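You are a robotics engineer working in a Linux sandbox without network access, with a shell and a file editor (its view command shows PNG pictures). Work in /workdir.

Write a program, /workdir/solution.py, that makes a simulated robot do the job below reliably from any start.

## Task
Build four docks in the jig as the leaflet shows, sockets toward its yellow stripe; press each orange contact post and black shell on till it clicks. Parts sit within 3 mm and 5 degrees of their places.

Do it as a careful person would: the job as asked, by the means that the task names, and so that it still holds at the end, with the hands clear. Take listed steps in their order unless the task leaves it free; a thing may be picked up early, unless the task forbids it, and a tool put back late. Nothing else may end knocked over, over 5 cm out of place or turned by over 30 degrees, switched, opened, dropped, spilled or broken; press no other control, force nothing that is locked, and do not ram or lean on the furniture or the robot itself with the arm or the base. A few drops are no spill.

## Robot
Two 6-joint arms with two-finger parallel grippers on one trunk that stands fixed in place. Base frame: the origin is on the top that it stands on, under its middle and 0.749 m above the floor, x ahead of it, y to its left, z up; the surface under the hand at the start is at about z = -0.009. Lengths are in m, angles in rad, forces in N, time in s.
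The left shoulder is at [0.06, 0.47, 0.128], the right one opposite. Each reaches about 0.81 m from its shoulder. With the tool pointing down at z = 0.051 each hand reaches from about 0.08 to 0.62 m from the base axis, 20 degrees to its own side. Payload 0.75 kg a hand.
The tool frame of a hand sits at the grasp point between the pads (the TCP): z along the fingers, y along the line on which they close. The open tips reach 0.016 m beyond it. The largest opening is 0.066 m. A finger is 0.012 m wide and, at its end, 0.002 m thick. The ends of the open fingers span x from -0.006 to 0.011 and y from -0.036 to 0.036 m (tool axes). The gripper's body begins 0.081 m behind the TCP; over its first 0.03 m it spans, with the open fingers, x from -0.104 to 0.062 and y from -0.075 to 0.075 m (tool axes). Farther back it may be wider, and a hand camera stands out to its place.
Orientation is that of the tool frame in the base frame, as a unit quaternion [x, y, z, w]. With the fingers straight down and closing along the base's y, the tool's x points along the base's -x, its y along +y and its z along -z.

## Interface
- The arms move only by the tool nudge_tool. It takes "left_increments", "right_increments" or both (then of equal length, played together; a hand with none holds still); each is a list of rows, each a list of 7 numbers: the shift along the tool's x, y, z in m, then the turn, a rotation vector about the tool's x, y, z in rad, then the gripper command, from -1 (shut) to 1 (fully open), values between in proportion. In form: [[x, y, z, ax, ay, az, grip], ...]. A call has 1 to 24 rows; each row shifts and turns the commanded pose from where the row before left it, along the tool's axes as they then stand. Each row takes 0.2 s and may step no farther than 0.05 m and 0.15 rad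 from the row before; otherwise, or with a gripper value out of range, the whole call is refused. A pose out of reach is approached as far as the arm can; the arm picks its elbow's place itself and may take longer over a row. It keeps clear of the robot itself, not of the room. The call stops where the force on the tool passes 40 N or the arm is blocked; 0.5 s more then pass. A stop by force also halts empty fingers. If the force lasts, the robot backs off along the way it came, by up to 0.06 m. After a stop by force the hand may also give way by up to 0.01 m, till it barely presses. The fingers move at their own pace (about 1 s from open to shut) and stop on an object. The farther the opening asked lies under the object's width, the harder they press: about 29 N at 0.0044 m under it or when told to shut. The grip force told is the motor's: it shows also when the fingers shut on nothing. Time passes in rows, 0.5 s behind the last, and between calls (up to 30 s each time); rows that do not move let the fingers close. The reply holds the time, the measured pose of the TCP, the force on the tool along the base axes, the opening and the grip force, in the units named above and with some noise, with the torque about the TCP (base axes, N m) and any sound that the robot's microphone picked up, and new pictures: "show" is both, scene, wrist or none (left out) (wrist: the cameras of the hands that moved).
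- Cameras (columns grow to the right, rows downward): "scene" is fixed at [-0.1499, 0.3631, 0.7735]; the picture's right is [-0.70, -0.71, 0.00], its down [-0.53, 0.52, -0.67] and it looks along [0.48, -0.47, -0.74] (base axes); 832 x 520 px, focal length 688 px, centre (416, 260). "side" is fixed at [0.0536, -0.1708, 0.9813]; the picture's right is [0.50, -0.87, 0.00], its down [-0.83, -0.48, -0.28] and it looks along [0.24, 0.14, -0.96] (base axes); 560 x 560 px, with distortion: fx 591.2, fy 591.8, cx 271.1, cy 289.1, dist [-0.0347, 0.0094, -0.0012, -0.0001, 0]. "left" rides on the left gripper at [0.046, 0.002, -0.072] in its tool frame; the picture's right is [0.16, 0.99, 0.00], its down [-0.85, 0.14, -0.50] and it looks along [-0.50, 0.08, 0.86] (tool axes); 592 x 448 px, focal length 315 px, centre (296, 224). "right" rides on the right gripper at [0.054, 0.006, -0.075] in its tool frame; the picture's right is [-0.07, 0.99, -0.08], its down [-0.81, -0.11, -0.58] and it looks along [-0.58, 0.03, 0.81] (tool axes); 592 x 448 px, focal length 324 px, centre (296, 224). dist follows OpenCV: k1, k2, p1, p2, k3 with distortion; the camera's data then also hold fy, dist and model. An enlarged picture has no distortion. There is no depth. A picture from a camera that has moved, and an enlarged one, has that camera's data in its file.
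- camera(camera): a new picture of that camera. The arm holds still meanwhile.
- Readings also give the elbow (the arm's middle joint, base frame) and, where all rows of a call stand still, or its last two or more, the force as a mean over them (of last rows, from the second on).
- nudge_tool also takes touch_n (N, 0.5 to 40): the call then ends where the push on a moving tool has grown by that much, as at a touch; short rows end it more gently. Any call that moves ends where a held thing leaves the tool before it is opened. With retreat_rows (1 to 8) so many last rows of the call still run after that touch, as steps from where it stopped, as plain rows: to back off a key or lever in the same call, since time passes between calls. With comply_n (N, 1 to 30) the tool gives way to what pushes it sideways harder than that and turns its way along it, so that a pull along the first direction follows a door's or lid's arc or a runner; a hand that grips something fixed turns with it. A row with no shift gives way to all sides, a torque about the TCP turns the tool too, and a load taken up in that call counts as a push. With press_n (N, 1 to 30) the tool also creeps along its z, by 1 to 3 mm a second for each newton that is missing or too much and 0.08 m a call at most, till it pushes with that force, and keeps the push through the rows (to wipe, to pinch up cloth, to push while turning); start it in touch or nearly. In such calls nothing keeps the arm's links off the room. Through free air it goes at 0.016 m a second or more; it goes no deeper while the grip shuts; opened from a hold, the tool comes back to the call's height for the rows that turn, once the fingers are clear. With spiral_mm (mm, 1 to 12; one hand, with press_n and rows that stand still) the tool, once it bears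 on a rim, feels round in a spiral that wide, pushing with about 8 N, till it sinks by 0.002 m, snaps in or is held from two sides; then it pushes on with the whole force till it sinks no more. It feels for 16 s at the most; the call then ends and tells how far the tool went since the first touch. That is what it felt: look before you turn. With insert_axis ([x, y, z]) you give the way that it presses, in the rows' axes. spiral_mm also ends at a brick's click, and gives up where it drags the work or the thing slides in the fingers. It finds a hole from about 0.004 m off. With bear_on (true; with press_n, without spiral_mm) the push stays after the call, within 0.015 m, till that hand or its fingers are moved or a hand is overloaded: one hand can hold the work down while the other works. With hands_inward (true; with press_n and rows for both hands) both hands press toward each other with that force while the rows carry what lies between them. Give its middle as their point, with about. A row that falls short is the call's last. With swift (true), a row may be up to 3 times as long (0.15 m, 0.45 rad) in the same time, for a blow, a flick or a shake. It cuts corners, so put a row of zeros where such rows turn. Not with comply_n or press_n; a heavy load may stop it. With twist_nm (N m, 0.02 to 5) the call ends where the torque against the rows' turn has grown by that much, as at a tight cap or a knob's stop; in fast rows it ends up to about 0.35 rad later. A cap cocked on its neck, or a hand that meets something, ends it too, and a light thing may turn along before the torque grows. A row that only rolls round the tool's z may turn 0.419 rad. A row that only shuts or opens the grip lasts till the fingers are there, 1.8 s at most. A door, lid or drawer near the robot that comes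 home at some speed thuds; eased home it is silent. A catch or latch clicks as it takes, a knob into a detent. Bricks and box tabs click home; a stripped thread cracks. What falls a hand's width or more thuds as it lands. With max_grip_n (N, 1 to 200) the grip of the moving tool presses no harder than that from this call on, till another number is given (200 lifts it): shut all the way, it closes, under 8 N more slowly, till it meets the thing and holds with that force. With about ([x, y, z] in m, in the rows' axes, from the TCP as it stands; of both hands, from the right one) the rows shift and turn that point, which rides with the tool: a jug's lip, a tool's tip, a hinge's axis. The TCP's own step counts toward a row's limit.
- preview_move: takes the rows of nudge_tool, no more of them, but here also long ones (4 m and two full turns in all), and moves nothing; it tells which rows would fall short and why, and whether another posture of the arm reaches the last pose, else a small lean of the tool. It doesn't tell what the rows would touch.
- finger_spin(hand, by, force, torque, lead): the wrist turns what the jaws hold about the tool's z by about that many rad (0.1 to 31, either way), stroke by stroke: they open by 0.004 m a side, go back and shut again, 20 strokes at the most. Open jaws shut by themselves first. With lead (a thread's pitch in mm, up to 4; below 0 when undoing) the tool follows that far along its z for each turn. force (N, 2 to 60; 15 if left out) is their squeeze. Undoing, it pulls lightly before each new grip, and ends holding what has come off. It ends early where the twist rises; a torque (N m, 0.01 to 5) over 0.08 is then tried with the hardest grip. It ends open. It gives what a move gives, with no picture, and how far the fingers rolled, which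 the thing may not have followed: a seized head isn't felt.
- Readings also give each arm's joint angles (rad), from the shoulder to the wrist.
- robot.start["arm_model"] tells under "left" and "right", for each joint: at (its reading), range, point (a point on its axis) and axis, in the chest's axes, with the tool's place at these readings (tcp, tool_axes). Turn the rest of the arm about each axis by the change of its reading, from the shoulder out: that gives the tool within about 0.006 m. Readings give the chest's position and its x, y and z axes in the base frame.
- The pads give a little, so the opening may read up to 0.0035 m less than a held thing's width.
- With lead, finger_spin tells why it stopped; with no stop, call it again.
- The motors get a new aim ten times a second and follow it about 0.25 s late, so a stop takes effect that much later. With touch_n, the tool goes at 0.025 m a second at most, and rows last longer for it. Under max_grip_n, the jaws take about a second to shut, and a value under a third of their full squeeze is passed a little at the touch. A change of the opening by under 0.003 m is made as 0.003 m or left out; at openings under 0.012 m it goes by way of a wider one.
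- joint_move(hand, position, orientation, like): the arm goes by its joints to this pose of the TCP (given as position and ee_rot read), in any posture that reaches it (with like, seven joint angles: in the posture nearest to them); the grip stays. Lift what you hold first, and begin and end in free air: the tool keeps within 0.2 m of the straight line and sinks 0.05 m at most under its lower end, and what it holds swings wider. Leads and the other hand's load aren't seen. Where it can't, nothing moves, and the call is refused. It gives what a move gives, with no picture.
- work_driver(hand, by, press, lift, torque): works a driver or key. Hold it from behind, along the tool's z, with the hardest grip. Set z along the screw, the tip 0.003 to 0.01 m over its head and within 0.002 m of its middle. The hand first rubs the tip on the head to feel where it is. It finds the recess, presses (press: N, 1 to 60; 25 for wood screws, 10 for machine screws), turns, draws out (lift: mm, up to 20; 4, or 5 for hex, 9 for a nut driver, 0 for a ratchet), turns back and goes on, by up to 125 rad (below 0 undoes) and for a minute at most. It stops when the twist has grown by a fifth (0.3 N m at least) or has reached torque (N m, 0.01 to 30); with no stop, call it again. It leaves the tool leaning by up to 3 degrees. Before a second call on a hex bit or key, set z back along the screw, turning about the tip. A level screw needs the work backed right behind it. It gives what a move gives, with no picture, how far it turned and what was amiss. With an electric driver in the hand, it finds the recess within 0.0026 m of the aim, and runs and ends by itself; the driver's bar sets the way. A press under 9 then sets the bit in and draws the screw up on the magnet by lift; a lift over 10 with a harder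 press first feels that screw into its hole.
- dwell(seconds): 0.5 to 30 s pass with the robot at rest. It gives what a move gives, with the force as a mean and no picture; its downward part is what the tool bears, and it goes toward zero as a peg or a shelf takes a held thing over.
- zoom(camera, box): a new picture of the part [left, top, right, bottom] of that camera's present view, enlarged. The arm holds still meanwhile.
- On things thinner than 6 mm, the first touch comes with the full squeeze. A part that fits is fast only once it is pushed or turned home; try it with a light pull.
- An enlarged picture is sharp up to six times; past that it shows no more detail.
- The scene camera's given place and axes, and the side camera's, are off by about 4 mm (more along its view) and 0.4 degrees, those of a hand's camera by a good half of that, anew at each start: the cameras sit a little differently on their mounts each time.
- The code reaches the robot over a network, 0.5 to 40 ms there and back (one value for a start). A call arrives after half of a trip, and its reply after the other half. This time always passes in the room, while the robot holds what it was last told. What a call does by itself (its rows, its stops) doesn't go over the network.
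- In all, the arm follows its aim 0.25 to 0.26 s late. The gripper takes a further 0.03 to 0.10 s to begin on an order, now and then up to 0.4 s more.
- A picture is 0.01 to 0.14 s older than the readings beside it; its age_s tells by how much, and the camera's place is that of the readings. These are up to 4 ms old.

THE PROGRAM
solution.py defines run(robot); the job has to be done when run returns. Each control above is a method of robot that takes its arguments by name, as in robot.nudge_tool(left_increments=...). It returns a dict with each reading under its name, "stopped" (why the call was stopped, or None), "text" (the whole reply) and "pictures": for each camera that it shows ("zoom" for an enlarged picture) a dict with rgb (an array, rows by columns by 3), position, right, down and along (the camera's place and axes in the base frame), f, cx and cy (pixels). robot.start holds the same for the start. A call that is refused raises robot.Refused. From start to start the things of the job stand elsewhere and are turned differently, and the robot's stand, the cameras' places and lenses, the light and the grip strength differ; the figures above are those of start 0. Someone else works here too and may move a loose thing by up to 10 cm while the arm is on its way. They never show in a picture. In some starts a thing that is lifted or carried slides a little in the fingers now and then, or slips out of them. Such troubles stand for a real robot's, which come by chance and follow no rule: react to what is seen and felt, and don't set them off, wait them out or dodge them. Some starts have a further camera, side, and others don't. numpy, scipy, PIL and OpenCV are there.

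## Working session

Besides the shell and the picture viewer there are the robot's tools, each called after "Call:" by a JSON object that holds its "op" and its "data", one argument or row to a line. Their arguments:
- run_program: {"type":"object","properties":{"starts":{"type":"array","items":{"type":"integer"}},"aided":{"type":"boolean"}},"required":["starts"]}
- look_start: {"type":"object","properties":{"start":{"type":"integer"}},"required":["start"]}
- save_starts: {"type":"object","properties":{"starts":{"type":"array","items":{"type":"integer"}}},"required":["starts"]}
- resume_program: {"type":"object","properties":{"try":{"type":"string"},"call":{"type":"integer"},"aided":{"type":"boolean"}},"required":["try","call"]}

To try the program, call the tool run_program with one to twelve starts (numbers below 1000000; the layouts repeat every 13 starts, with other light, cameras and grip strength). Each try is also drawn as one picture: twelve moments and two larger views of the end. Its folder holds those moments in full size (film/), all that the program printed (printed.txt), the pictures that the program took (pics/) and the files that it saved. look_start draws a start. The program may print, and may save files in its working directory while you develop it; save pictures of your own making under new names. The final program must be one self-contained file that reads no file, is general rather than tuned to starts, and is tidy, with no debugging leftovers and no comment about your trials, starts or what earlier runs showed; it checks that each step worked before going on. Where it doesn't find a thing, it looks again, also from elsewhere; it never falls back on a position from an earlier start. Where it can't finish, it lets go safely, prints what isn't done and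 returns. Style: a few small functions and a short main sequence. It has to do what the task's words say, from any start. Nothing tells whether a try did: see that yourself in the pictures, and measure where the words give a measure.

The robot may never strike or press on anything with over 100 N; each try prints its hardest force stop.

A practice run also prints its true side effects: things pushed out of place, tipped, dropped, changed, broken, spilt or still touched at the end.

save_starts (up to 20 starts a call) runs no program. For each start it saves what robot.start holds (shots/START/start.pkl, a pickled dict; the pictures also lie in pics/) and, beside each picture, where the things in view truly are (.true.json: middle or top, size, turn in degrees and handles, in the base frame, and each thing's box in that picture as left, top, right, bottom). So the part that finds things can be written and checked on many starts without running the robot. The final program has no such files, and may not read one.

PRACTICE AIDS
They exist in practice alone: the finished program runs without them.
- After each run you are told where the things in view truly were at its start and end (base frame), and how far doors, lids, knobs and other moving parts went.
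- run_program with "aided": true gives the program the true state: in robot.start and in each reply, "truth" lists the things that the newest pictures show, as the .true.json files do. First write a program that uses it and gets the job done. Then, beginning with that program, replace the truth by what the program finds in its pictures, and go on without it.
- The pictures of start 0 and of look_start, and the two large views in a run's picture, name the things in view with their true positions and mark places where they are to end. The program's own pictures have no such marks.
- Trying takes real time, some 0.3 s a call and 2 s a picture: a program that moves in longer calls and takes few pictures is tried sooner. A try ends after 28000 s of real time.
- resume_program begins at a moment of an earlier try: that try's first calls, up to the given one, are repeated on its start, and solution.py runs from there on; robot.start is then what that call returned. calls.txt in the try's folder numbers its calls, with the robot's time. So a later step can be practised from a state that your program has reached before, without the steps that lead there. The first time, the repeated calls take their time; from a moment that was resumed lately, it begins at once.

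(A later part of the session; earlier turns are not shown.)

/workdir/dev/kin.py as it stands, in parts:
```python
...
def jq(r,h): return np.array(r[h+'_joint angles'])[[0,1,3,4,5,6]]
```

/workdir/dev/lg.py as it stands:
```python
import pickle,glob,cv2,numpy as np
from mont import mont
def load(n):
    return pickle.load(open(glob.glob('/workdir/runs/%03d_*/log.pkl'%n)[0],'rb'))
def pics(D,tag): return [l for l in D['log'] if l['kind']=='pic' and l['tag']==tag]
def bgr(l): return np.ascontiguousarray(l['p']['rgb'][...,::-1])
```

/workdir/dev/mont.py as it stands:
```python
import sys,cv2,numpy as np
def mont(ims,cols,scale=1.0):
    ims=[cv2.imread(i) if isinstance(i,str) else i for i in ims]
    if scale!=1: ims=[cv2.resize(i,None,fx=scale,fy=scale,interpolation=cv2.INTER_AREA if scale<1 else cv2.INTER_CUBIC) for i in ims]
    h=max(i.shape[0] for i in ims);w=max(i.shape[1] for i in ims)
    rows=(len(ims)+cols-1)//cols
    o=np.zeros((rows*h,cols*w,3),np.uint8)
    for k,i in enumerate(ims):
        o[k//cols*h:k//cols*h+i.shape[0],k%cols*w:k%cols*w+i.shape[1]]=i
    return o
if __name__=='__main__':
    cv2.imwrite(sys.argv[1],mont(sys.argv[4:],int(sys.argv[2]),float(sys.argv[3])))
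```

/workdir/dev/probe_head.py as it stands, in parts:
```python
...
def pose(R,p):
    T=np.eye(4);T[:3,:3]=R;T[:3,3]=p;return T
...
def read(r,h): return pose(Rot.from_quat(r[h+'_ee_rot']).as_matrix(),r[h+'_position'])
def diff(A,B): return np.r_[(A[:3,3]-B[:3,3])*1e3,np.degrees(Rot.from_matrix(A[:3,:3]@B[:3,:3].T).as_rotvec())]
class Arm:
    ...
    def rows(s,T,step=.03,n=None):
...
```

View /tmp/a.png

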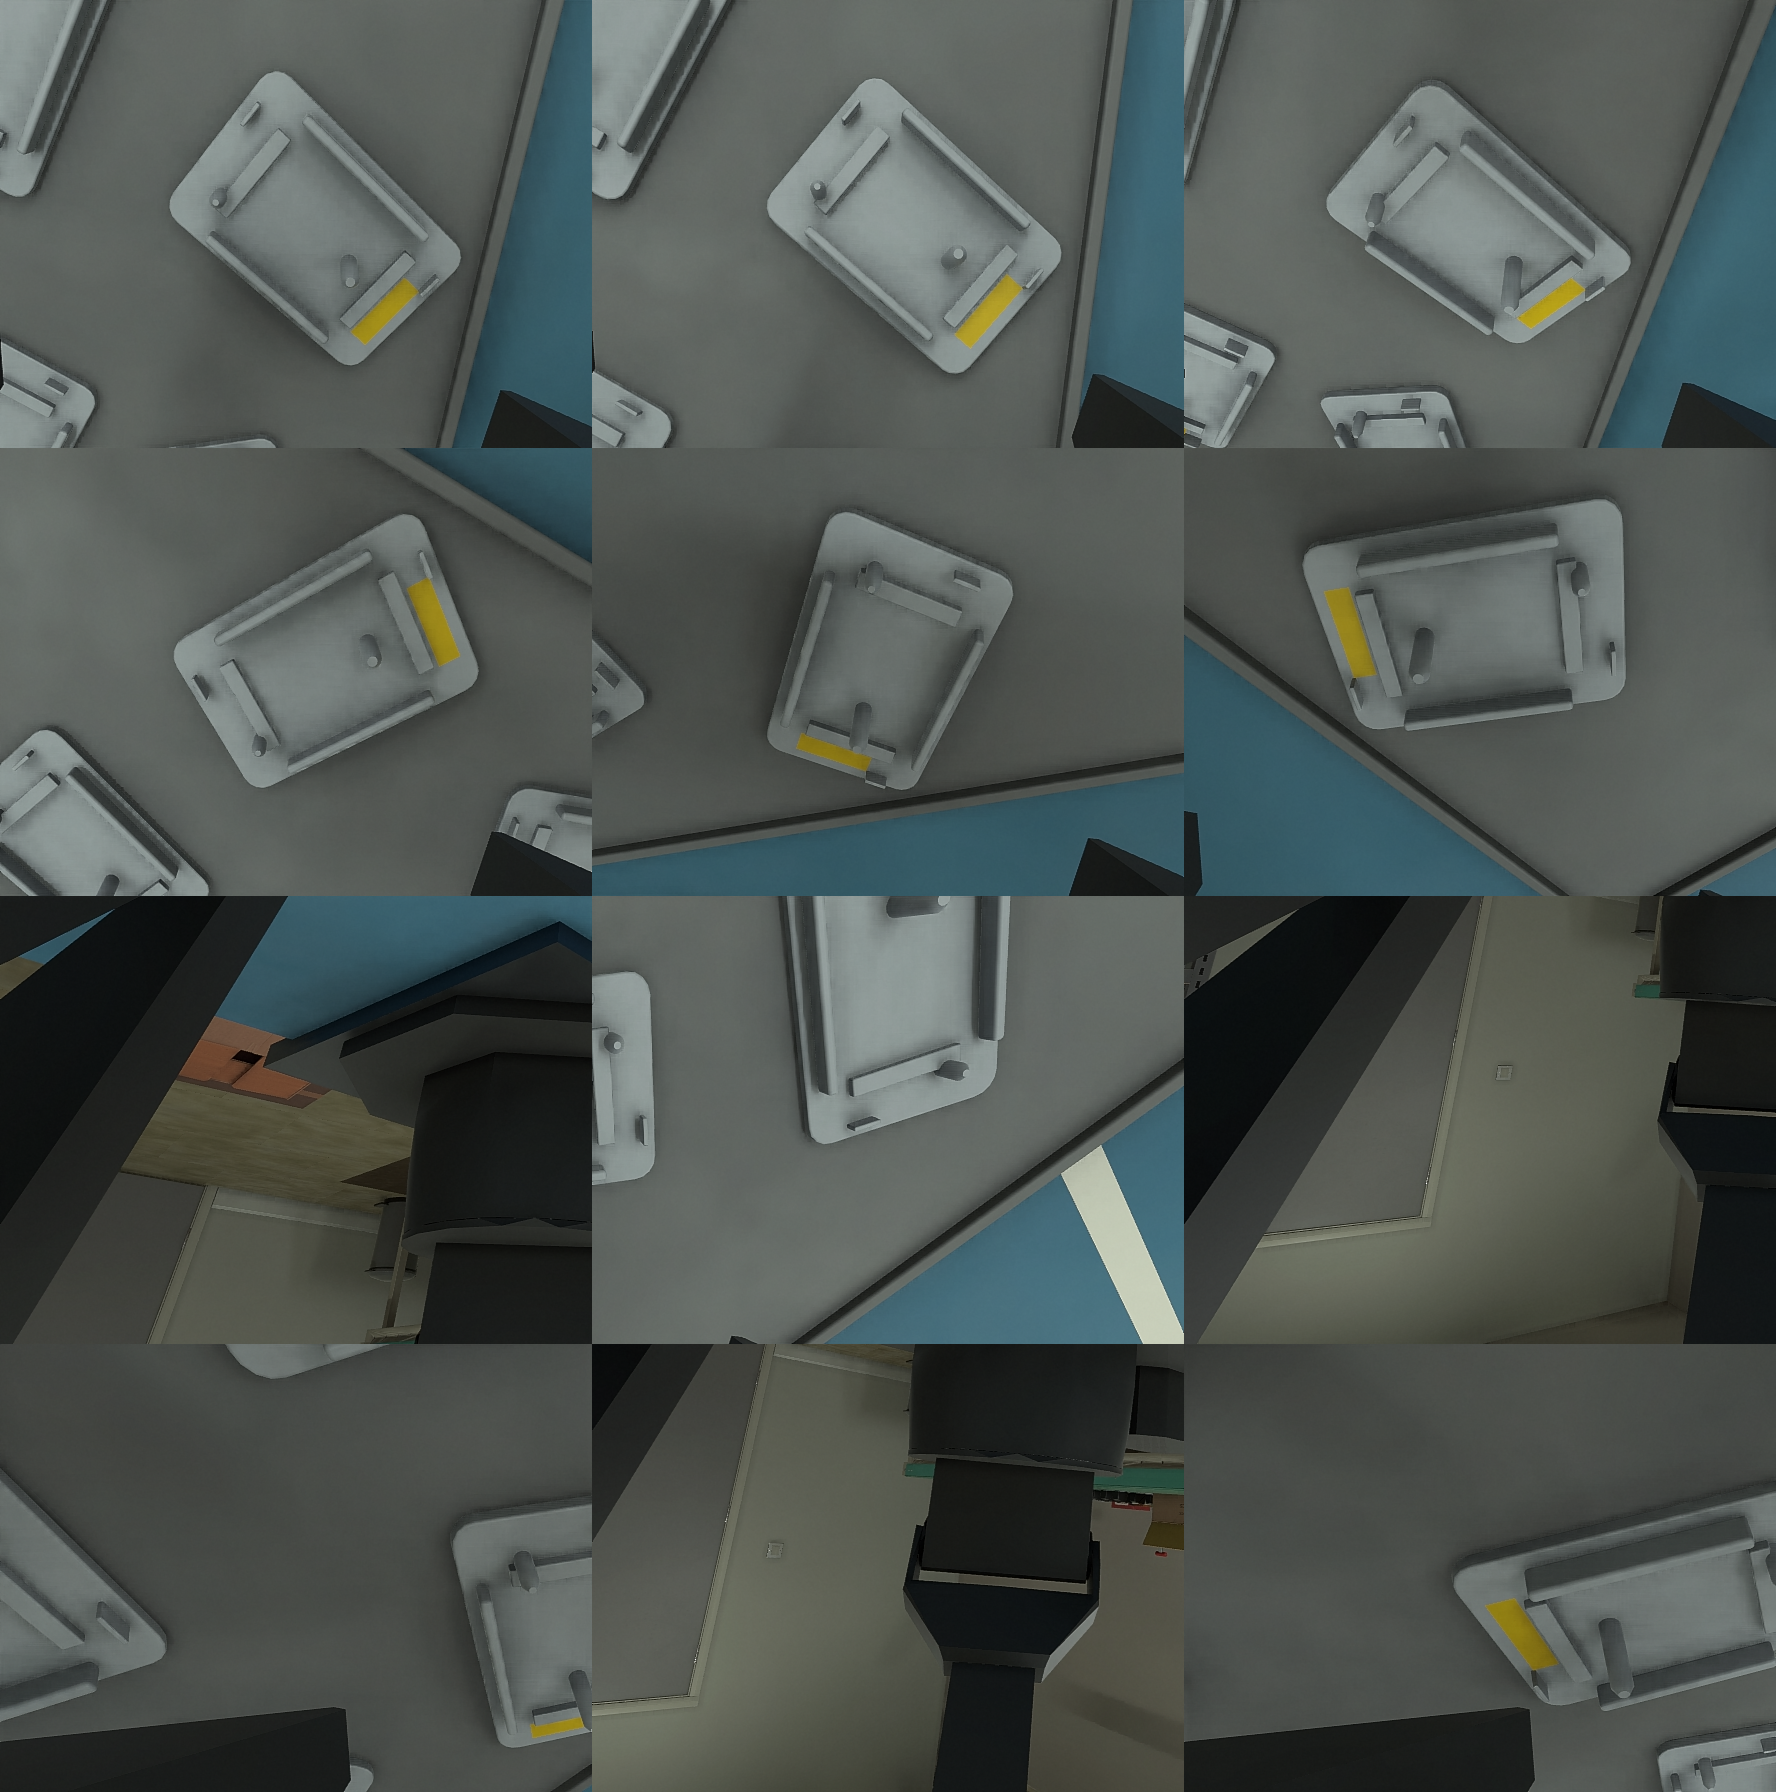

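View /tmp/b.png

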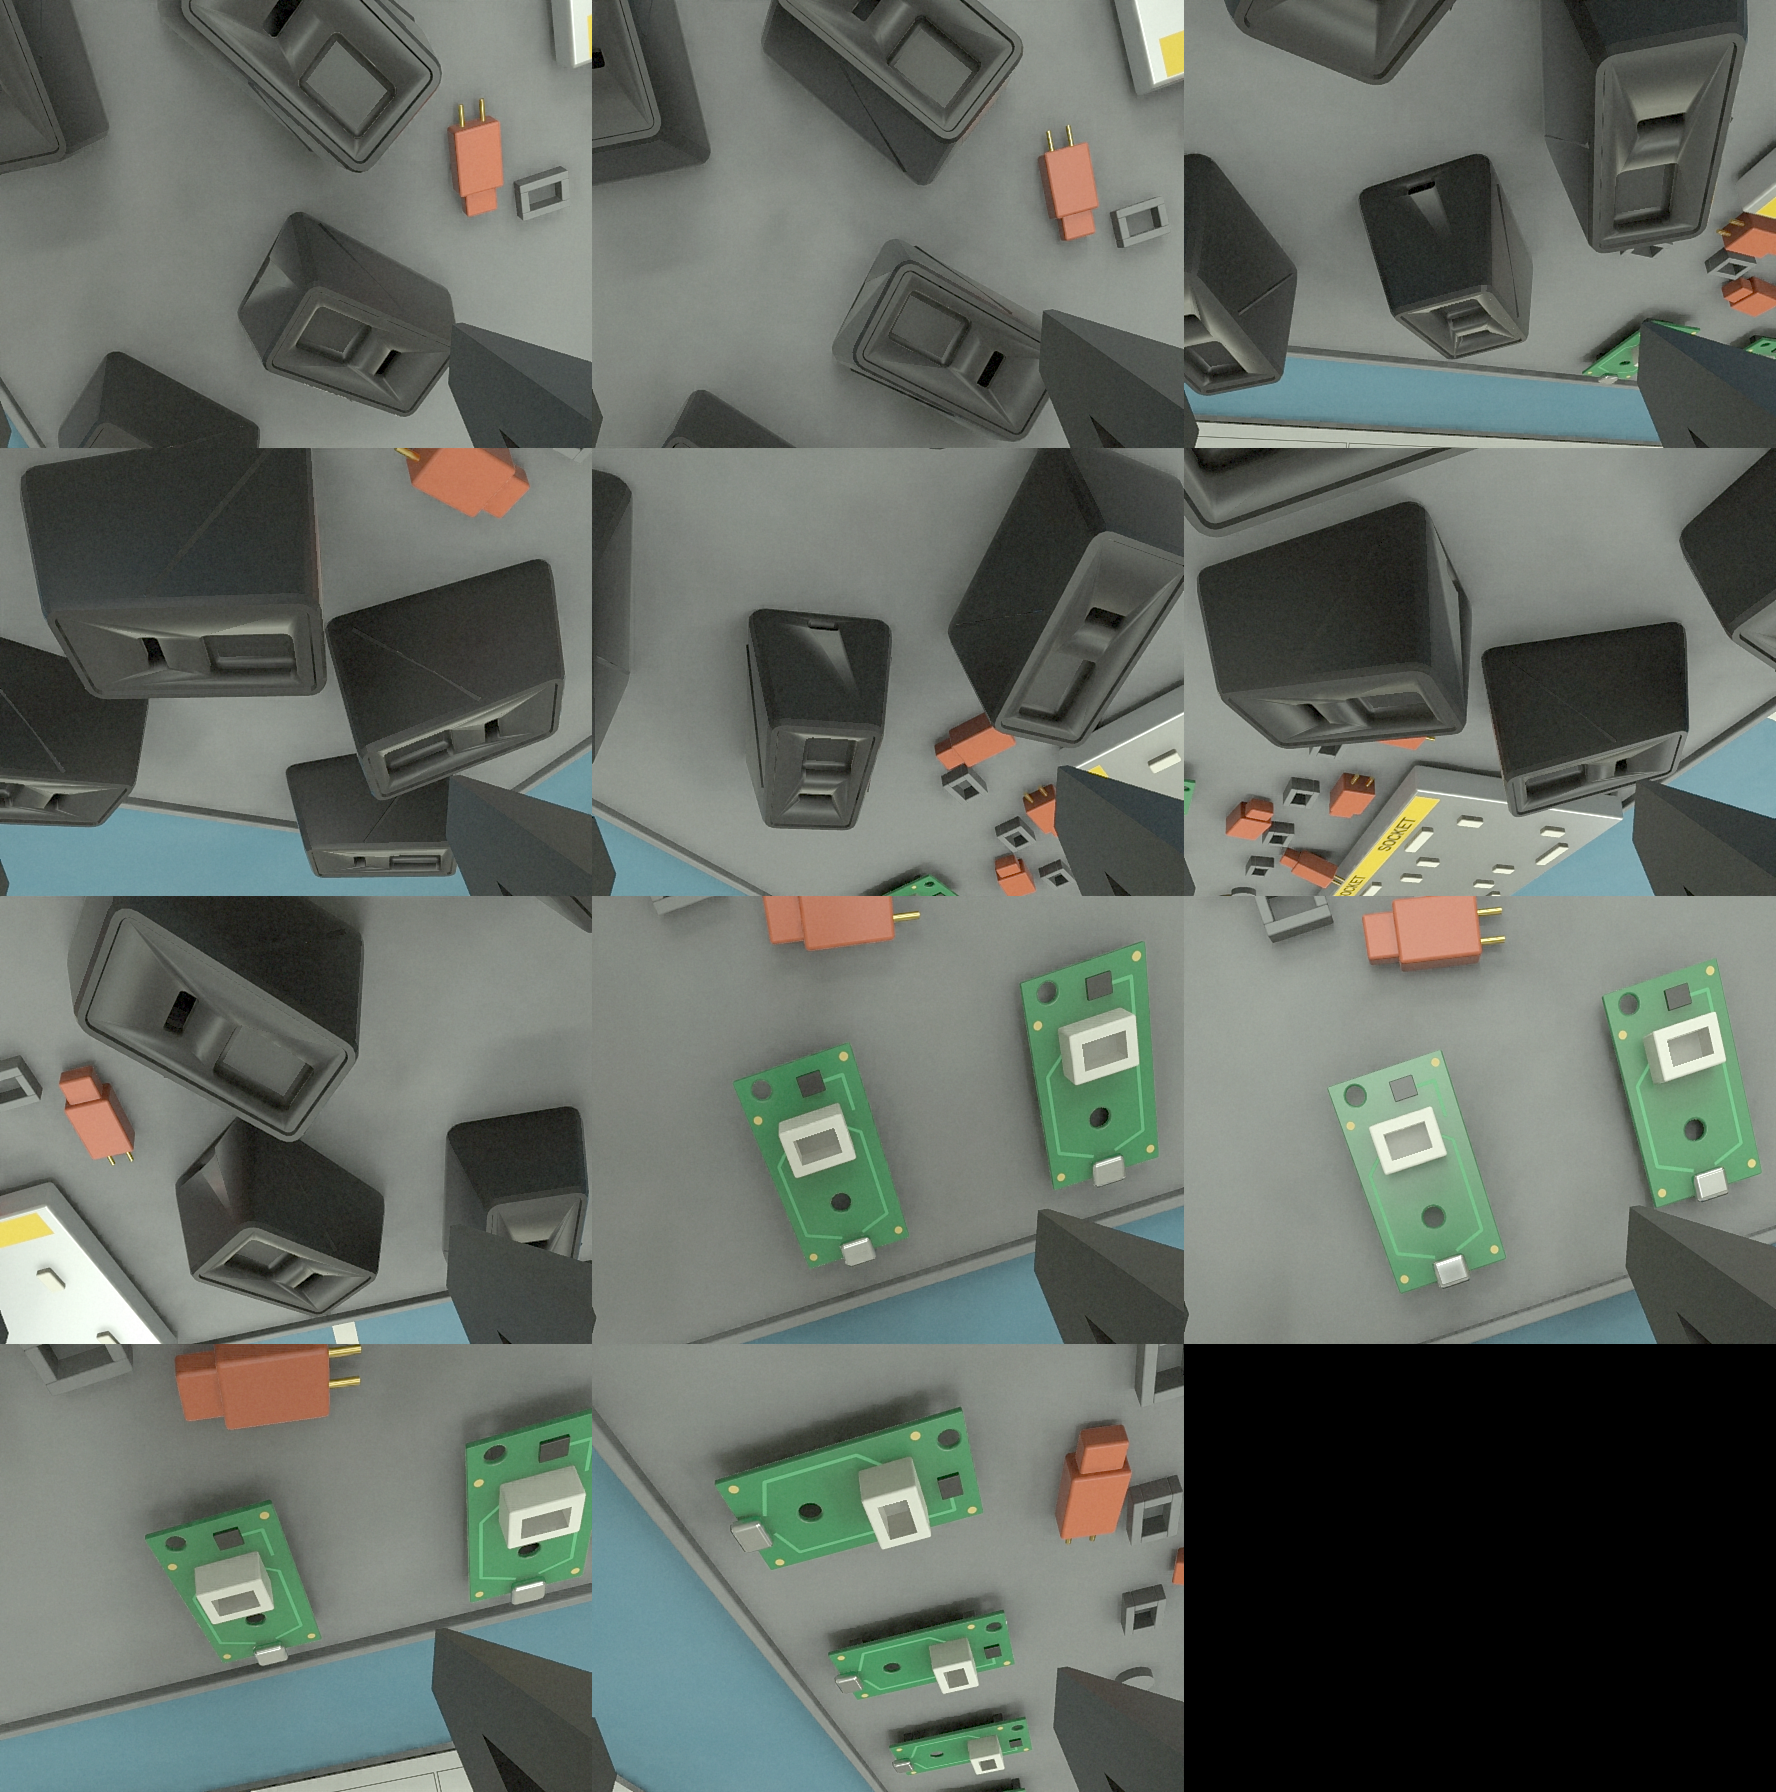

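```bash
cd /workdir/dev; python3 - <<'E'
from lg import *
from kin import *
D=load(5)
std=set(D['start'])
for l in D['log']:
    if l['kind']=='move':
        h=l['h'];r=l['r']
        extra=[x for x in r['text'].split('\n') if x.split(':')[0] not in std and 'joints allow' not in x]
        e=diff(read(r,h),l['cmd'])
        if extra or r['stopped'] or l['tag'] in('plate',): print(h,l['tag'],r['time'],r[h+'_position'],e.round(0),jq(r,h),r['stopped'],extra)
E
```

```text
left plate 6.1 [0.2846, 0.238, 0.0988] [ 0.  3.  5. -1. -0.  0.] [ 0.8  -0.03  2.05  0.01  1.11  0.8 ] None []
left plate 7.5 [0.3166, 0.2368, 0.0867] [-2.  2.  3. -1. -1. -0.] [0.61 0.25 1.77 0.22 1.43 0.54] None []
left plate 9.5 [0.2463, 0.2357, 0.0868] [ 2.  1. -2.  0.  0.  0.] [ 1.16 -0.17  2.33 -0.52  0.88  1.48] None []
left plate 12.2 [0.2699, 0.2332, 0.0955] [-2.  1.  2. -1. -1. -0.] [ 0.85 -0.05  2.09 -0.    1.09 -0.38] None []
left plate 17.0 [0.274, 0.219, 0.0938] [-1.  1.  3. -0. -0. -1.] [ 1.03  0.13  1.91 -0.28  1.32  2.33] None []
left plate 19.6 [0.2841, 0.2403, 0.0924] [-11. -29.   4.  -3.  -4. -90.] [0.79 0.22 1.8  0.01 1.49 3.05] None ['left hand out of reach, approached as far as the arm can: row 10 (row 10: joint 6 at its end (1 is at the shoulder); short by 0.001 m and 0.122 rad)']
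left board 20.4 [0.284, 0.2401, 0.0924] [-137.  185.    3.   25.   -8.  128.] [0.79 0.22 1.8  0.02 1.49 3.05] None ['left hand out of reach, approached as far as the arm can: row 1 (row 1: joint 6 at its end (1 is at the shoulder); short by 0.013 m and 0.122 rad)']
left board 29.7 [0.2891, 0.2254, 0.0848] [-122.  182.   -3.   24.    6.   56.] [ 0.83  0.52  1.49 -0.03  1.88  3.05] None ['left hand out of reach, approached as far as the arm can: row 12 (row 12: joint 6 at its end (1 is at the shoulder); short by 0.001 m and 0.07 rad)']
left jig 56.9 [0.3129, 0.0162, 0.0471] [ 72. 104. -79.  24.   6.  61.] [ 1.14  1.18  0.27 -0.25  2.1   1.54] None ['left hand out of reach, approached as far as the arm can: row 11 (row 11: joint 2 at its end (1 is at the shoulder); short by 0.005 m and 0.052 rad)']
left jig 57.7 [0.3159, 0.0188, 0.0426] [ 22. 174. -42.  26.  -5.  22.] [ 1.13  1.2   0.23 -0.23  2.12  1.57] None ['left hand out of reach, approached as far as the arm can: row 1 (row 1: joint 2 at its end (1 is at the shoulder); short by 0.006 m and 0.052 rad)']
left jig 58.5 [0.3165, 0.0183, 0.045] [ -8. 172. -80.  32. -24.  18.] [ 1.12  1.2   0.22 -0.21  2.12  1.58] None ['left hand out of reach, approached as far as the arm can: row 1 (row 1: the arm is stretched; short by 0.015 m and 0.105 rad)']
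left park 66.3 [0.0581, 0.2713, 0.2641] [-192.  -79.   14.   33.  -26.   12.] [ 1.8  -0.13  1.77 -0.27  2.19  1.94] None ['left hand out of reach, approached as far as the arm can: row 14 (row 14: joint 5 at its end (1 is at the shoulder); short by 0.011 m and 0.017 rad)']
right jig 125.5 [0.3032, 0.0284, 0.1081] [ -7.   3. -11.   1.  -7.  -0.] [1.05 1.04 0.27 0.2  1.95 0.99] None ['right hand out of reach, approached as far as the arm can: row 3 (row 3: the arm is stretched; short by 0.016 m and 0.105 rad)']
```

```bash
cd /workdir/dev; cat >> lg.py <<'E'
def ortho(p,T,xr,yr,res,z=0,grid=10):
    xs=np.arange(xr[0],xr[1],res);ys=np.arange(yr[1],yr[0],-res)
    X,Y=np.meshgrid(xs,ys);P=np.stack([X,Y,X*0+z],-1)*1e-3@T[:3,:3].T+T[:3,3]-p['position']
    u=p['f']*(P@p['right'])/(P@p['along'])+p['cx']-.5;v=p['f']*(P@p['down'])/(P@p['along'])+p['cy']-.5
    o=cv2.remap(np.ascontiguousarray(p['rgb'][...,::-1]),u.astype('f'),v.astype('f'),cv2.INTER_CUBIC)
    if grid:
        for x in np.arange(np.ceil(xr[0]/grid)*grid,xr[1],grid):
            c=int(round((x-xr[0])/res));o[::4,c]=(255,0,255);cv2.putText(o,'%d'%x,(c+1,10),0,.35,(0,255,255))
        for y in np.arange(np.floor(yr[1]/grid)*grid,yr[0],-grid):
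            c=int(round((yr[1]-y)/res));o[c,::4]=(255,0,255);cv2.putText(o,'%d'%y,(0,c-1),0,.35,(0,255,255))
    return o
E
python3 - <<'E'
from lg import *
from kin import *
import json
D=load(5)
P=[l for l in pics(D,'jig') if l['cam']=='side']
T=pose(Rot.from_euler('z',-83,degrees=True).as_matrix(),[.283,-.056,0])
cv2.imwrite('/tmp/a.png',ortho(P[0]['p'],T,(-150,150),(-70,110),.19,z=9))
for s in range(20):
    d={}
    for f in glob.glob(f'../shots/{s}/pics/*.true.json'):
        for t in json.load(open(f))['things']: d[t['name']]=t['size']
    print(s,[[round(1e3*x) for x in d[k]] for k in sorted(d)])
E
```

```text
0 [[41, 62, 19], [28, 54, 10], [13, 9, 32], [42, 63, 41], [18, 18, 8]]
1 [[41, 62, 19], [28, 54, 10], [13, 8, 32], [42, 62, 41], [18, 18, 8]]
2 [[41, 61, 19], [28, 53, 10], [13, 8, 32], [41, 62, 41], [18, 18, 8]]
3 [[41, 62, 19], [29, 54, 10], [13, 9, 32], [42, 63, 41], [18, 18, 8]]
4 [[41, 62, 19], [28, 54, 10], [13, 9, 32], [42, 63, 41], [18, 18, 8]]
5 [[43, 65, 20], [30, 57, 11], [14, 9, 34], [44, 66, 43], [19, 19, 8]]
6 [[40, 60, 19], [28, 53, 10], [13, 8, 31], [41, 61, 40], [18, 18, 7]]
7 [[42, 64, 19], [29, 55, 10], [14, 9, 33], [43, 64, 42], [19, 19, 8]]
8 [[42, 63, 19], [29, 55, 10], [14, 9, 33], [43, 64, 42], [18, 18, 8]]
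9 [[41, 62, 19], [29, 54, 10], [13, 9, 32], [42, 63, 41], [18, 18, 8]]
10 [[40, 61, 19], [28, 53, 10], [13, 8, 31], [41, 62, 40], [18, 18, 7]]
11 [[41, 62, 19], [29, 54, 10], [13, 9, 32], [42, 63, 41], [18, 18, 8]]
12 [[43, 65, 20], [30, 56, 10], [14, 9, 33], [44, 65, 43], [19, 19, 8]]
13 [[41, 62, 19], [28, 54, 10], [13, 9, 32], [42, 63, 41], [18, 18, 8]]
14 [[41, 62, 19], [28, 54, 10], [13, 8, 32], [42, 62, 41], [18, 18, 8]]
15 [[41, 61, 19], [28, 53, 10], [13, 8, 32], [41, 62, 41], [18, 18, 8]]
16 [[41, 62, 19], [29, 54, 10], [13, 9, 32], [42, 63, 41], [18, 18, 8]]
17 [[41, 62, 19], [28, 54, 10], [13, 9, 32], [42, 63, 41], [18, 18, 8]]
18 [[43, 65, 20], [30, 57, 11], [14, 9, 34], [44, 66, 43], [19, 19, 8]]
19 [[40, 60, 19], [28, 53, 10], [13, 8, 31], [41, 61, 40], [18, 18, 7]]
```

View /tmp/a.png

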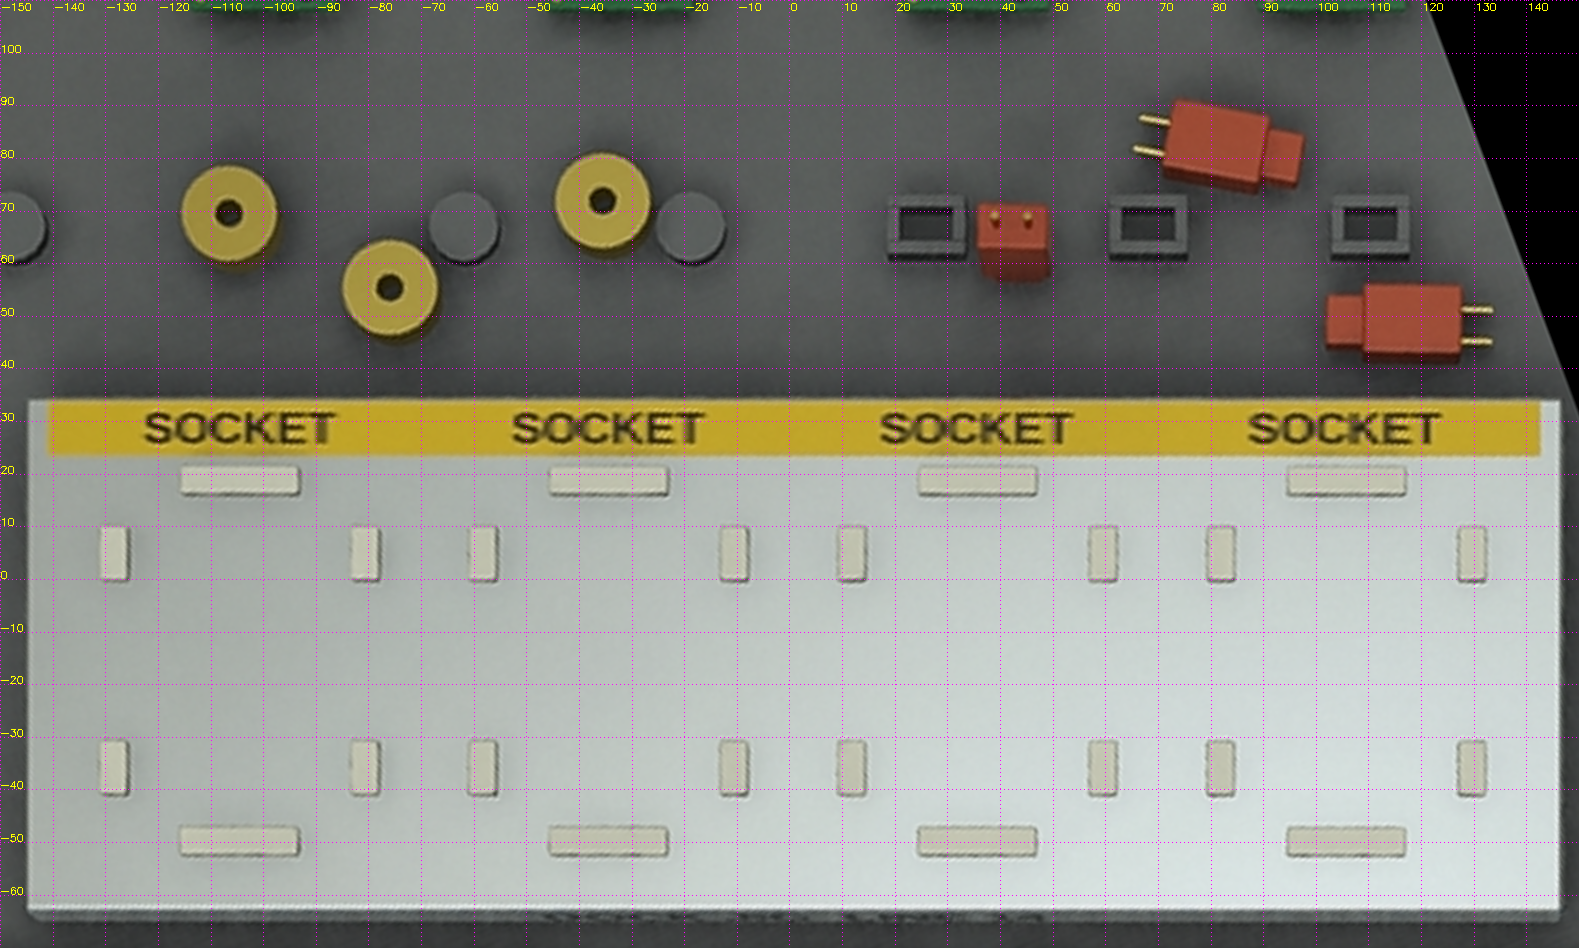

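```bash
mkdir -p /workdir/src; cd /workdir/src; cat > a_geom.py <<'E'
"""Builds four docks in the jig: plate, board, ring, post and shell, as on the leaflet.

Wire models of the parts are fitted to the edges in the hand cameras' pictures, and the
hands are steered by what they see. Lengths are in mm and angles in rad.
"""
import itertools

import cv2
import numpy as np
from scipy.optimize import least_squares
from scipy.spatial import ConvexHull
from scipy.spatial.transform import Rotation

DEG = np.pi / 180
inv, norm = np.linalg.inv, np.linalg.norm


# ---------------------------------------------------------------- poses

def pose(rot, place=(0, 0, 0)):
    out = np.eye(4)
    out[:3, :3], out[:3, 3] = rot, place
    return out


def shift(x=0.0, y=0.0, z=0.0):
    return pose(np.eye(3), (x, y, z))


def turn(x=0.0, y=0.0, z=0.0):
    return pose(cv2.Rodrigues(np.array([x, y, z], float))[0])


def moved(frame, step):
    """The frame after a shift and a turn about its own origin, both in the outer axes."""
    return pose(turn(*step[3:])[:3, :3] @ frame[:3, :3], frame[:3, 3] + step[:3])


def between(start, end):
    """The step that moved() needs to get from one frame to another."""
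    spin = Rotation.from_matrix(end[:3, :3] @ start[:3, :3].T).as_rotvec()
    return np.r_[end[:3, 3] - start[:3, 3], spin]


def apply(frame, points):
    return np.asarray(points) @ frame[:3, :3].T + frame[:3, 3]


def unit(vectors):
    return vectors / (norm(vectors, axis=-1, keepdims=True) + 1e-12)


def yaw_of(frame):
    return np.arctan2(frame[1, 0], frame[0, 0])


def tilt_of(frame):
    return np.arccos(np.clip(frame[2, 2], -1, 1))
E
cat > /workdir/dev/vis0.py <<'E'
import sys;sys.path.insert(0,'/workdir/src')
from a_geom import *
def outline(hx, hy, z, r=0.0, x=0.0, y=0.0, slope=0.0, n=4):
    a = np.linspace(0, np.pi / 2, 2*n+1)[1::2] if r else np.zeros(1)
    if r and r<max(hx,hy): a=np.linspace(0,np.pi/2,n)
    pts = np.concatenate([np.c_[sx * (hx - r) + r * np.cos(a + k * np.pi / 2), sy * (hy - r) + r * np.sin(a + k * np.pi / 2)]
                          for k, (sx, sy) in enumerate([(1, 1), (-1, 1), (-1, -1), (1, -1)])]) + (x, y)
    return np.c_[pts, z + slope * pts[:, 1]]
def circle(r,z,x=0,y=0): return outline(r,r,z,r,x,y,n=6 if r>5 else 4)
def box(hx,hy,z0,z1,r=0,x=0,y=0): return [outline(hx,hy,z,r,x,y) for z in (z0,z1)]
class Model:
    def __init__(s,items,step=1.5):
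        """items: lists of rings; one ring = a mark"""
        V=[];rows=[];s.solids=[];off=0
        for it,rings in enumerate(items):
            R=np.array(rings);m,n=R.shape[:2];idx=off+np.arange(m*n).reshape(m,n);off+=m*n;V.append(R.reshape(-1,3))
            cap=lambda r:unit(np.cross(r-r.mean(0),np.roll(r,-1,0)-r.mean(0)).sum(0))
            if m==1:
                for j in range(n): rows.append((idx[0,j],idx[0,(j+1)%n],cap(R[0]),cap(R[0]),True,it))
                continue
            nx=np.roll(R,-1,1)
            F=unit(np.cross(nx[1:]-R[:-1],R[1:]-nx[:-1]))
            F=np.concatenate([np.tile(-cap(R[0]),(1,n,1)),F,np.tile(cap(R[-1]),(1,n,1))])
            for i in range(m):
                for j in range(n):
                    rows.append((idx[i,j],idx[i,(j+1)%n],F[i,j],F[i+1,j],F[i,j]@F[i+1,j]<.6,it))
                    if i: rows.append((idx[i-1,j],idx[i,j],F[i,j-1],F[i,j],F[i,j-1]@F[i,j]<.6,it))
            s.solids.append(np.unique(ConvexHull(R.reshape(-1,3)).equations.round(5),axis=0))
        s.V=np.concatenate(V);S=[]
        for a,b,n1,n2,cr,it in rows:
            L=norm(s.V[b]-s.V[a]);k=max(1,int(round(L/step)))
            for t in (np.arange(k)+.5)/k: S.append((a,b,t,*n1,*n2,cr,it,min(1,L/step)))
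        S=np.array(S);s.a=S[:,0].astype(int);s.b=S[:,1].astype(int);s.t=S[:,2:3];s.n1=S[:,3:6];s.n2=S[:,6:9];s.crease=S[:,9]>0;s.item=S[:,10].astype(int);s.w=S[:,11]
        s.P=s.points(s.V);s.D=unit(s.V[s.b]-s.V[s.a])
    def points(s,V): return V[s.a]*(1-s.t)+V[s.b]*s.t
    def hides(s,eye,P,margin=-.03):
        out=np.zeros(len(P),bool)
        for E in s.solids:
            a=E[:,:3]@eye+E[:,3]-margin;b=P@E[:,:3].T+E[:,3]-margin
            with np.errstate(all='ignore'): t=a/(a-b)
            t0=np.where(a>0,np.where(b>=0,2,t),0).max(1);t1=np.where((a<=0)&(b>0),t,1).min(1)
            out|=t0<t1
        return out
    def visible(s,eye,sil=False):
        v=unit(eye-s.P);c1=(v*s.n1).sum(1);c2=(v*s.n2).sum(1)
        ok=((c1>0)!=(c2>0))|(s.crease&(np.minimum(c1,c2)>.15)&((not sil)|((s.n1==s.n2).all(1))))
        i=np.flatnonzero(ok);return i[~s.hides(eye,s.P[i]+(s.n1+s.n2)[i]*(.3 if sil else 0)+[0,0,.01])]
def proj(p,X): return X[...,:2]/X[...,2:]*p['f']+(p['cx']-.5,p['cy']-.5)
def cam(p): return pose(Rotation.from_matrix(np.c_[p['right'],p['down'],p['along']]).as_matrix(),np.array(p['position'])*1e3)
def peaks(p,uv,nrm,R,K=4):
    if 'F' not in p: p['F']=cv2.GaussianBlur(p['rgb'].astype('f'),(0,0),.7)
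    s=np.arange(-R-1.5,R+1.6,.5);tg=nrm[:,::-1]*(1,-1);prof=0
    for o in (-1.2,0,1.2):
        m=(uv[:,None]+o*tg[:,None]+s[None,:,None]*nrm[:,None]).astype('f');prof=prof+cv2.remap(p['F'],m[...,0],m[...,1],cv2.INTER_CUBIC,borderMode=cv2.BORDER_REPLICATE)/3
    g=norm(prof[:,2:]-prof[:,:-2],axis=2)/1.73;s=s[1:-1]
    l,c,r=g[:,:-2],g[:,1:-1],g[:,2:];st=np.where((c>l)&(c>=r),c,0);pos=s[1:-1]+.25*(l-r)/np.minimum(l-2*c+r,-1e-6)
    o=np.argsort(-st,1)[:,:K];return np.take_along_axis(pos,o,1).clip(-99,99),np.take_along_axis(st,o,1)
def lines(M,p,T,R,sil=False):
    i=M.visible(inv(T)[:3,3],sil);X=apply(T,M.P[i]);uv=proj(p,X);H,W=p['rgb'].shape[:2]
    k=(uv[:,0]>3)&(uv[:,0]<W-4)&(uv[:,1]>3)&(uv[:,1]<H-4)&(X[:,2]>10);i,X,uv=i[k],X[k],uv[k]
    tg=unit(proj(p,X+.1*M.D[i]@T[:3,:3].T)-uv);nrm=tg[:,::-1]*(1,-1)
    g=np.c_[nrm,-(nrm*X[:,:2]).sum(1)/X[:,2]]*p['f']/X[:,2:]
    J=np.c_[g,np.cross(X-T[:3,3],g)]
    return (i,J,*peaks(p,uv,nrm,R))
def estep(pos,st,pred,sig,floor=2.5):
    q=(st**2/(st**2+floor**2))*(st/(st.max(1,keepdims=True)+1e-6))**.5
    w=q*np.exp(-.5*((pos-pred[:,None])/sig)**2);W=w.sum(1)
    return W/(W+.25),(w*pos).sum(1)/(W+1e-9)
def fit(M,p,T,Rs=(12,6,3),sil=False,prior=(20,.2)):
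    T0=T;Pr=np.diag([prior[0]**-2]*3+[prior[1]**-2]*3)
    for R in Rs:
        i,J,pos,st=lines(M,p,T,R,sil);d=np.zeros(6);e=between(T,T0)
        for sig in np.geomspace(R/2,max(R/6,.5),6):
            w,m=estep(pos,st,J@d,sig);w=w*M.w[i]
            H=J.T@(J*w[:,None])/sig**2/4;d=np.linalg.solve(H+Pr,J.T@(w*m)/sig**2/4+Pr@e)
        T=moved(T,d)
    return T,w.sum()/M.w[i].sum()/.8
def search(M,p,Ts,R,sil=False,st=2,blur=1.5,top=1):
    im=cv2.GaussianBlur(p['rgb'].astype('f'),(0,0),blur);gx=cv2.Sobel(im,-1,1,0)/8;gy=cv2.Sobel(im,-1,0,1)/8
    a=(gx*gx-gy*gy).mean(2);b=(2*gx*gy).mean(2);n=(gx*gx+gy*gy).mean(2)+(3/blur)**2;a/=n;b/=n
    H,W=a.shape;o=np.arange(-R,R+1,st);res=[]
    for T in Ts:
        i=M.visible(inv(T)[:3,3],sil);i=i[::max(1,len(i)//300)];X=apply(T,M.P[i]);uv=proj(p,X);tg=unit(proj(p,X+.1*M.D[i]@T[:3,:3].T)-uv)
        u=np.round(uv[:,0]).astype(int)[:,None,None]+o[None,None,:];v=np.round(uv[:,1]).astype(int)[:,None,None]+o[None,:,None]
        ok=(u>=0)&(u<W)&(v>=0)&(v<H);k=v.clip(0,H-1)*W+u.clip(0,W-1)
        sc=((a.ravel()[k]*(tg[:,1]**2-tg[:,0]**2)[:,None,None]-b.ravel()[k]*(2*tg[:,0]*tg[:,1])[:,None,None])*ok*M.w[i][:,None,None]).mean(0)
        y,x=np.unravel_index(sc.argmax(),sc.shape);res.append((sc.max(),moved(T,np.r_[o[x]*T[2,3]/p['f'],o[y]*T[2,3]/p['f'],0,0,0,0])))
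    res.sort(key=lambda r:-r[0]);return res[:top]
def draw(M,p,T,sc=2,sil=False,crop=True,gam=1):
    o=cv2.resize((255*(p['rgb'][...,::-1]/255.)**gam).astype('uint8'),None,fx=sc,fy=sc,interpolation=cv2.INTER_CUBIC)
    uv=(proj(p,apply(T,M.P[M.visible(inv(T)[:3,3],sil)]))+.5)*sc-.5
    for u,v in uv: cv2.circle(o,(int(u*16),int(v*16)),12,(255,0,255),-1,cv2.LINE_AA,4)
    if crop:
        a=np.maximum(uv.min(0)-15,0).astype(int);b=(uv.max(0)+15).astype(int);o=o[a[1]:b[1],a[0]:b[0]]
    return o
def bundle(build,par,free,views,its=6,R=4,sil=False,step=1.5,verbose=True):
    par=dict(par);p0=dict(par)
    for it in range(its):
        M=Model(build(**par),step);dP=[]
        for k in free:
            V=np.concatenate([np.array(r).reshape(-1,3) for r in build(**{**par,k:par[k]+1e-3})]);dP.append((M.points(V)-M.P)/1e-3)
        dP=np.array(dP);A=np.eye(len(free))*2.;B=np.array([p0[k]-par[k] for k in free])*.5;sc=[]
        Rk=R if it<its-2 else 3
        for v in views:
            v[1],s=fit(M,v[0],v[1],(Rk,),sil);sc.append(s);i,J,pos,st=lines(M,v[0],v[1],Rk,sil)
            w,m=estep(pos,st,np.zeros(len(i)),Rk/3.);w=w*M.w[i]
            Jp=np.einsum('nk,pnk->np',J[:,:3]@v[1][:3,:3],dP[:,i]);Hi=inv(J.T@(J*w[:,None])+1e-6*np.eye(6));C=Jp.T@(J*w[:,None])
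            A+=Jp.T@(Jp*w[:,None])-C@Hi@C.T;B+=Jp.T@(w*m)-C@Hi@J.T@(w*m)
        d=np.linalg.solve(A,B)
        for k,x in zip(free,d): par[k]+=x
    if verbose: print(', '.join('%s=%.2f(%.2f)'%(k,par[k],e) for k,e in zip(free,np.sqrt(np.diag(inv(A))))),np.round(sc,2))
    return par
E
cd ../dev; cat > g_plate.py <<'E'
from lg import *
from vis0 import *
D=load(5)
def plate(hx=20.5,hy=31,t=2,r=4.5,rx=16.5,rw=1.2,rl=19,rh=8,ry=0,py=13,px=0,pr=2,ph=16.5,ph2=19,pr2=.8,qx=-9.5,qy=-21.5,qh=8,qh2=10,qr=2,b1=21,b2=-20,bw=1.6,bl=10,bh=4,ly=26,lw=2.3,ll=8.5,lx=0,tx=-11,ty=28,ux=11,uy=-27,th=6,tl=2.5,tw=.6):
    return [box(hx,hy,0,t,r),box(rw,rl,t,rh,0,rx,ry),box(rw,rl,t,rh,0,-rx,ry),
      [circle(pr,t,px,py),circle(pr,ph,px,py),circle(pr2,ph2,px,py)],[circle(qr,t,qx,qy),circle(qr,qh,qx,qy),circle(pr2,qh2,qx,qy)],
      box(bl,bw,t,bh,0,0,b1),box(bl,bw,t,bh,0,0,b2),[outline(ll,lw,t+.05,0,lx,ly)],box(tl,tw,t,th,0,tx,ty),box(tl,tw,t,th,0,ux,uy)]
if __name__=='__main__':
    it=plate();M=Model([it[0],it[7]]);views=[];ims=[]
    for l in pics(D,'platez'):
        p=l['p'];Ts=[inv(cam(p))@shift(276,243,z)@turn(z=(-29+a)*DEG) for a in (-4,0,4) for z in (-10,-3,4,11)]
        T=search(M,p,Ts,90,st=3,blur=2.5)[0][1];T,s=fit(M,p,T,(16,8,4));views.append([p,T]);W=cam(p)@T;print(s,W[:3,3],tilt_of(W)/DEG)
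        o=ortho(p,(W*np.array([1,1,1,1e-3])),(-28,28),(-38,38),.1,z=2,grid=5);ims.append(o)
    pickle.dump(views,open('/tmp/vplate.pkl','wb'));cv2.imwrite('/tmp/a.png',mont([ims[1],ims[2],ims[5]],3))
E
python3 g_plate.py
```

```text
0.8893356031762835 [276.75988438 247.47016171  -0.46465342] 1.576726494909051
0.9018146483620827 [276.68693831 249.39419672  -0.38650495] 0.892586460805155
0.878083836220182 [276.25601321 243.24736848   1.30068262] 1.9645059273382184
0.8580754999512711 [280.50329039 248.72921226   0.3252296 ] 1.6608289605402717
0.9045798418911019 [277.83066822 240.44054782   1.17522623] 1.0056835988821504
0.7678318595253892 [280.85138066 241.01616254  -1.21350768] 1.5047548625680085
```

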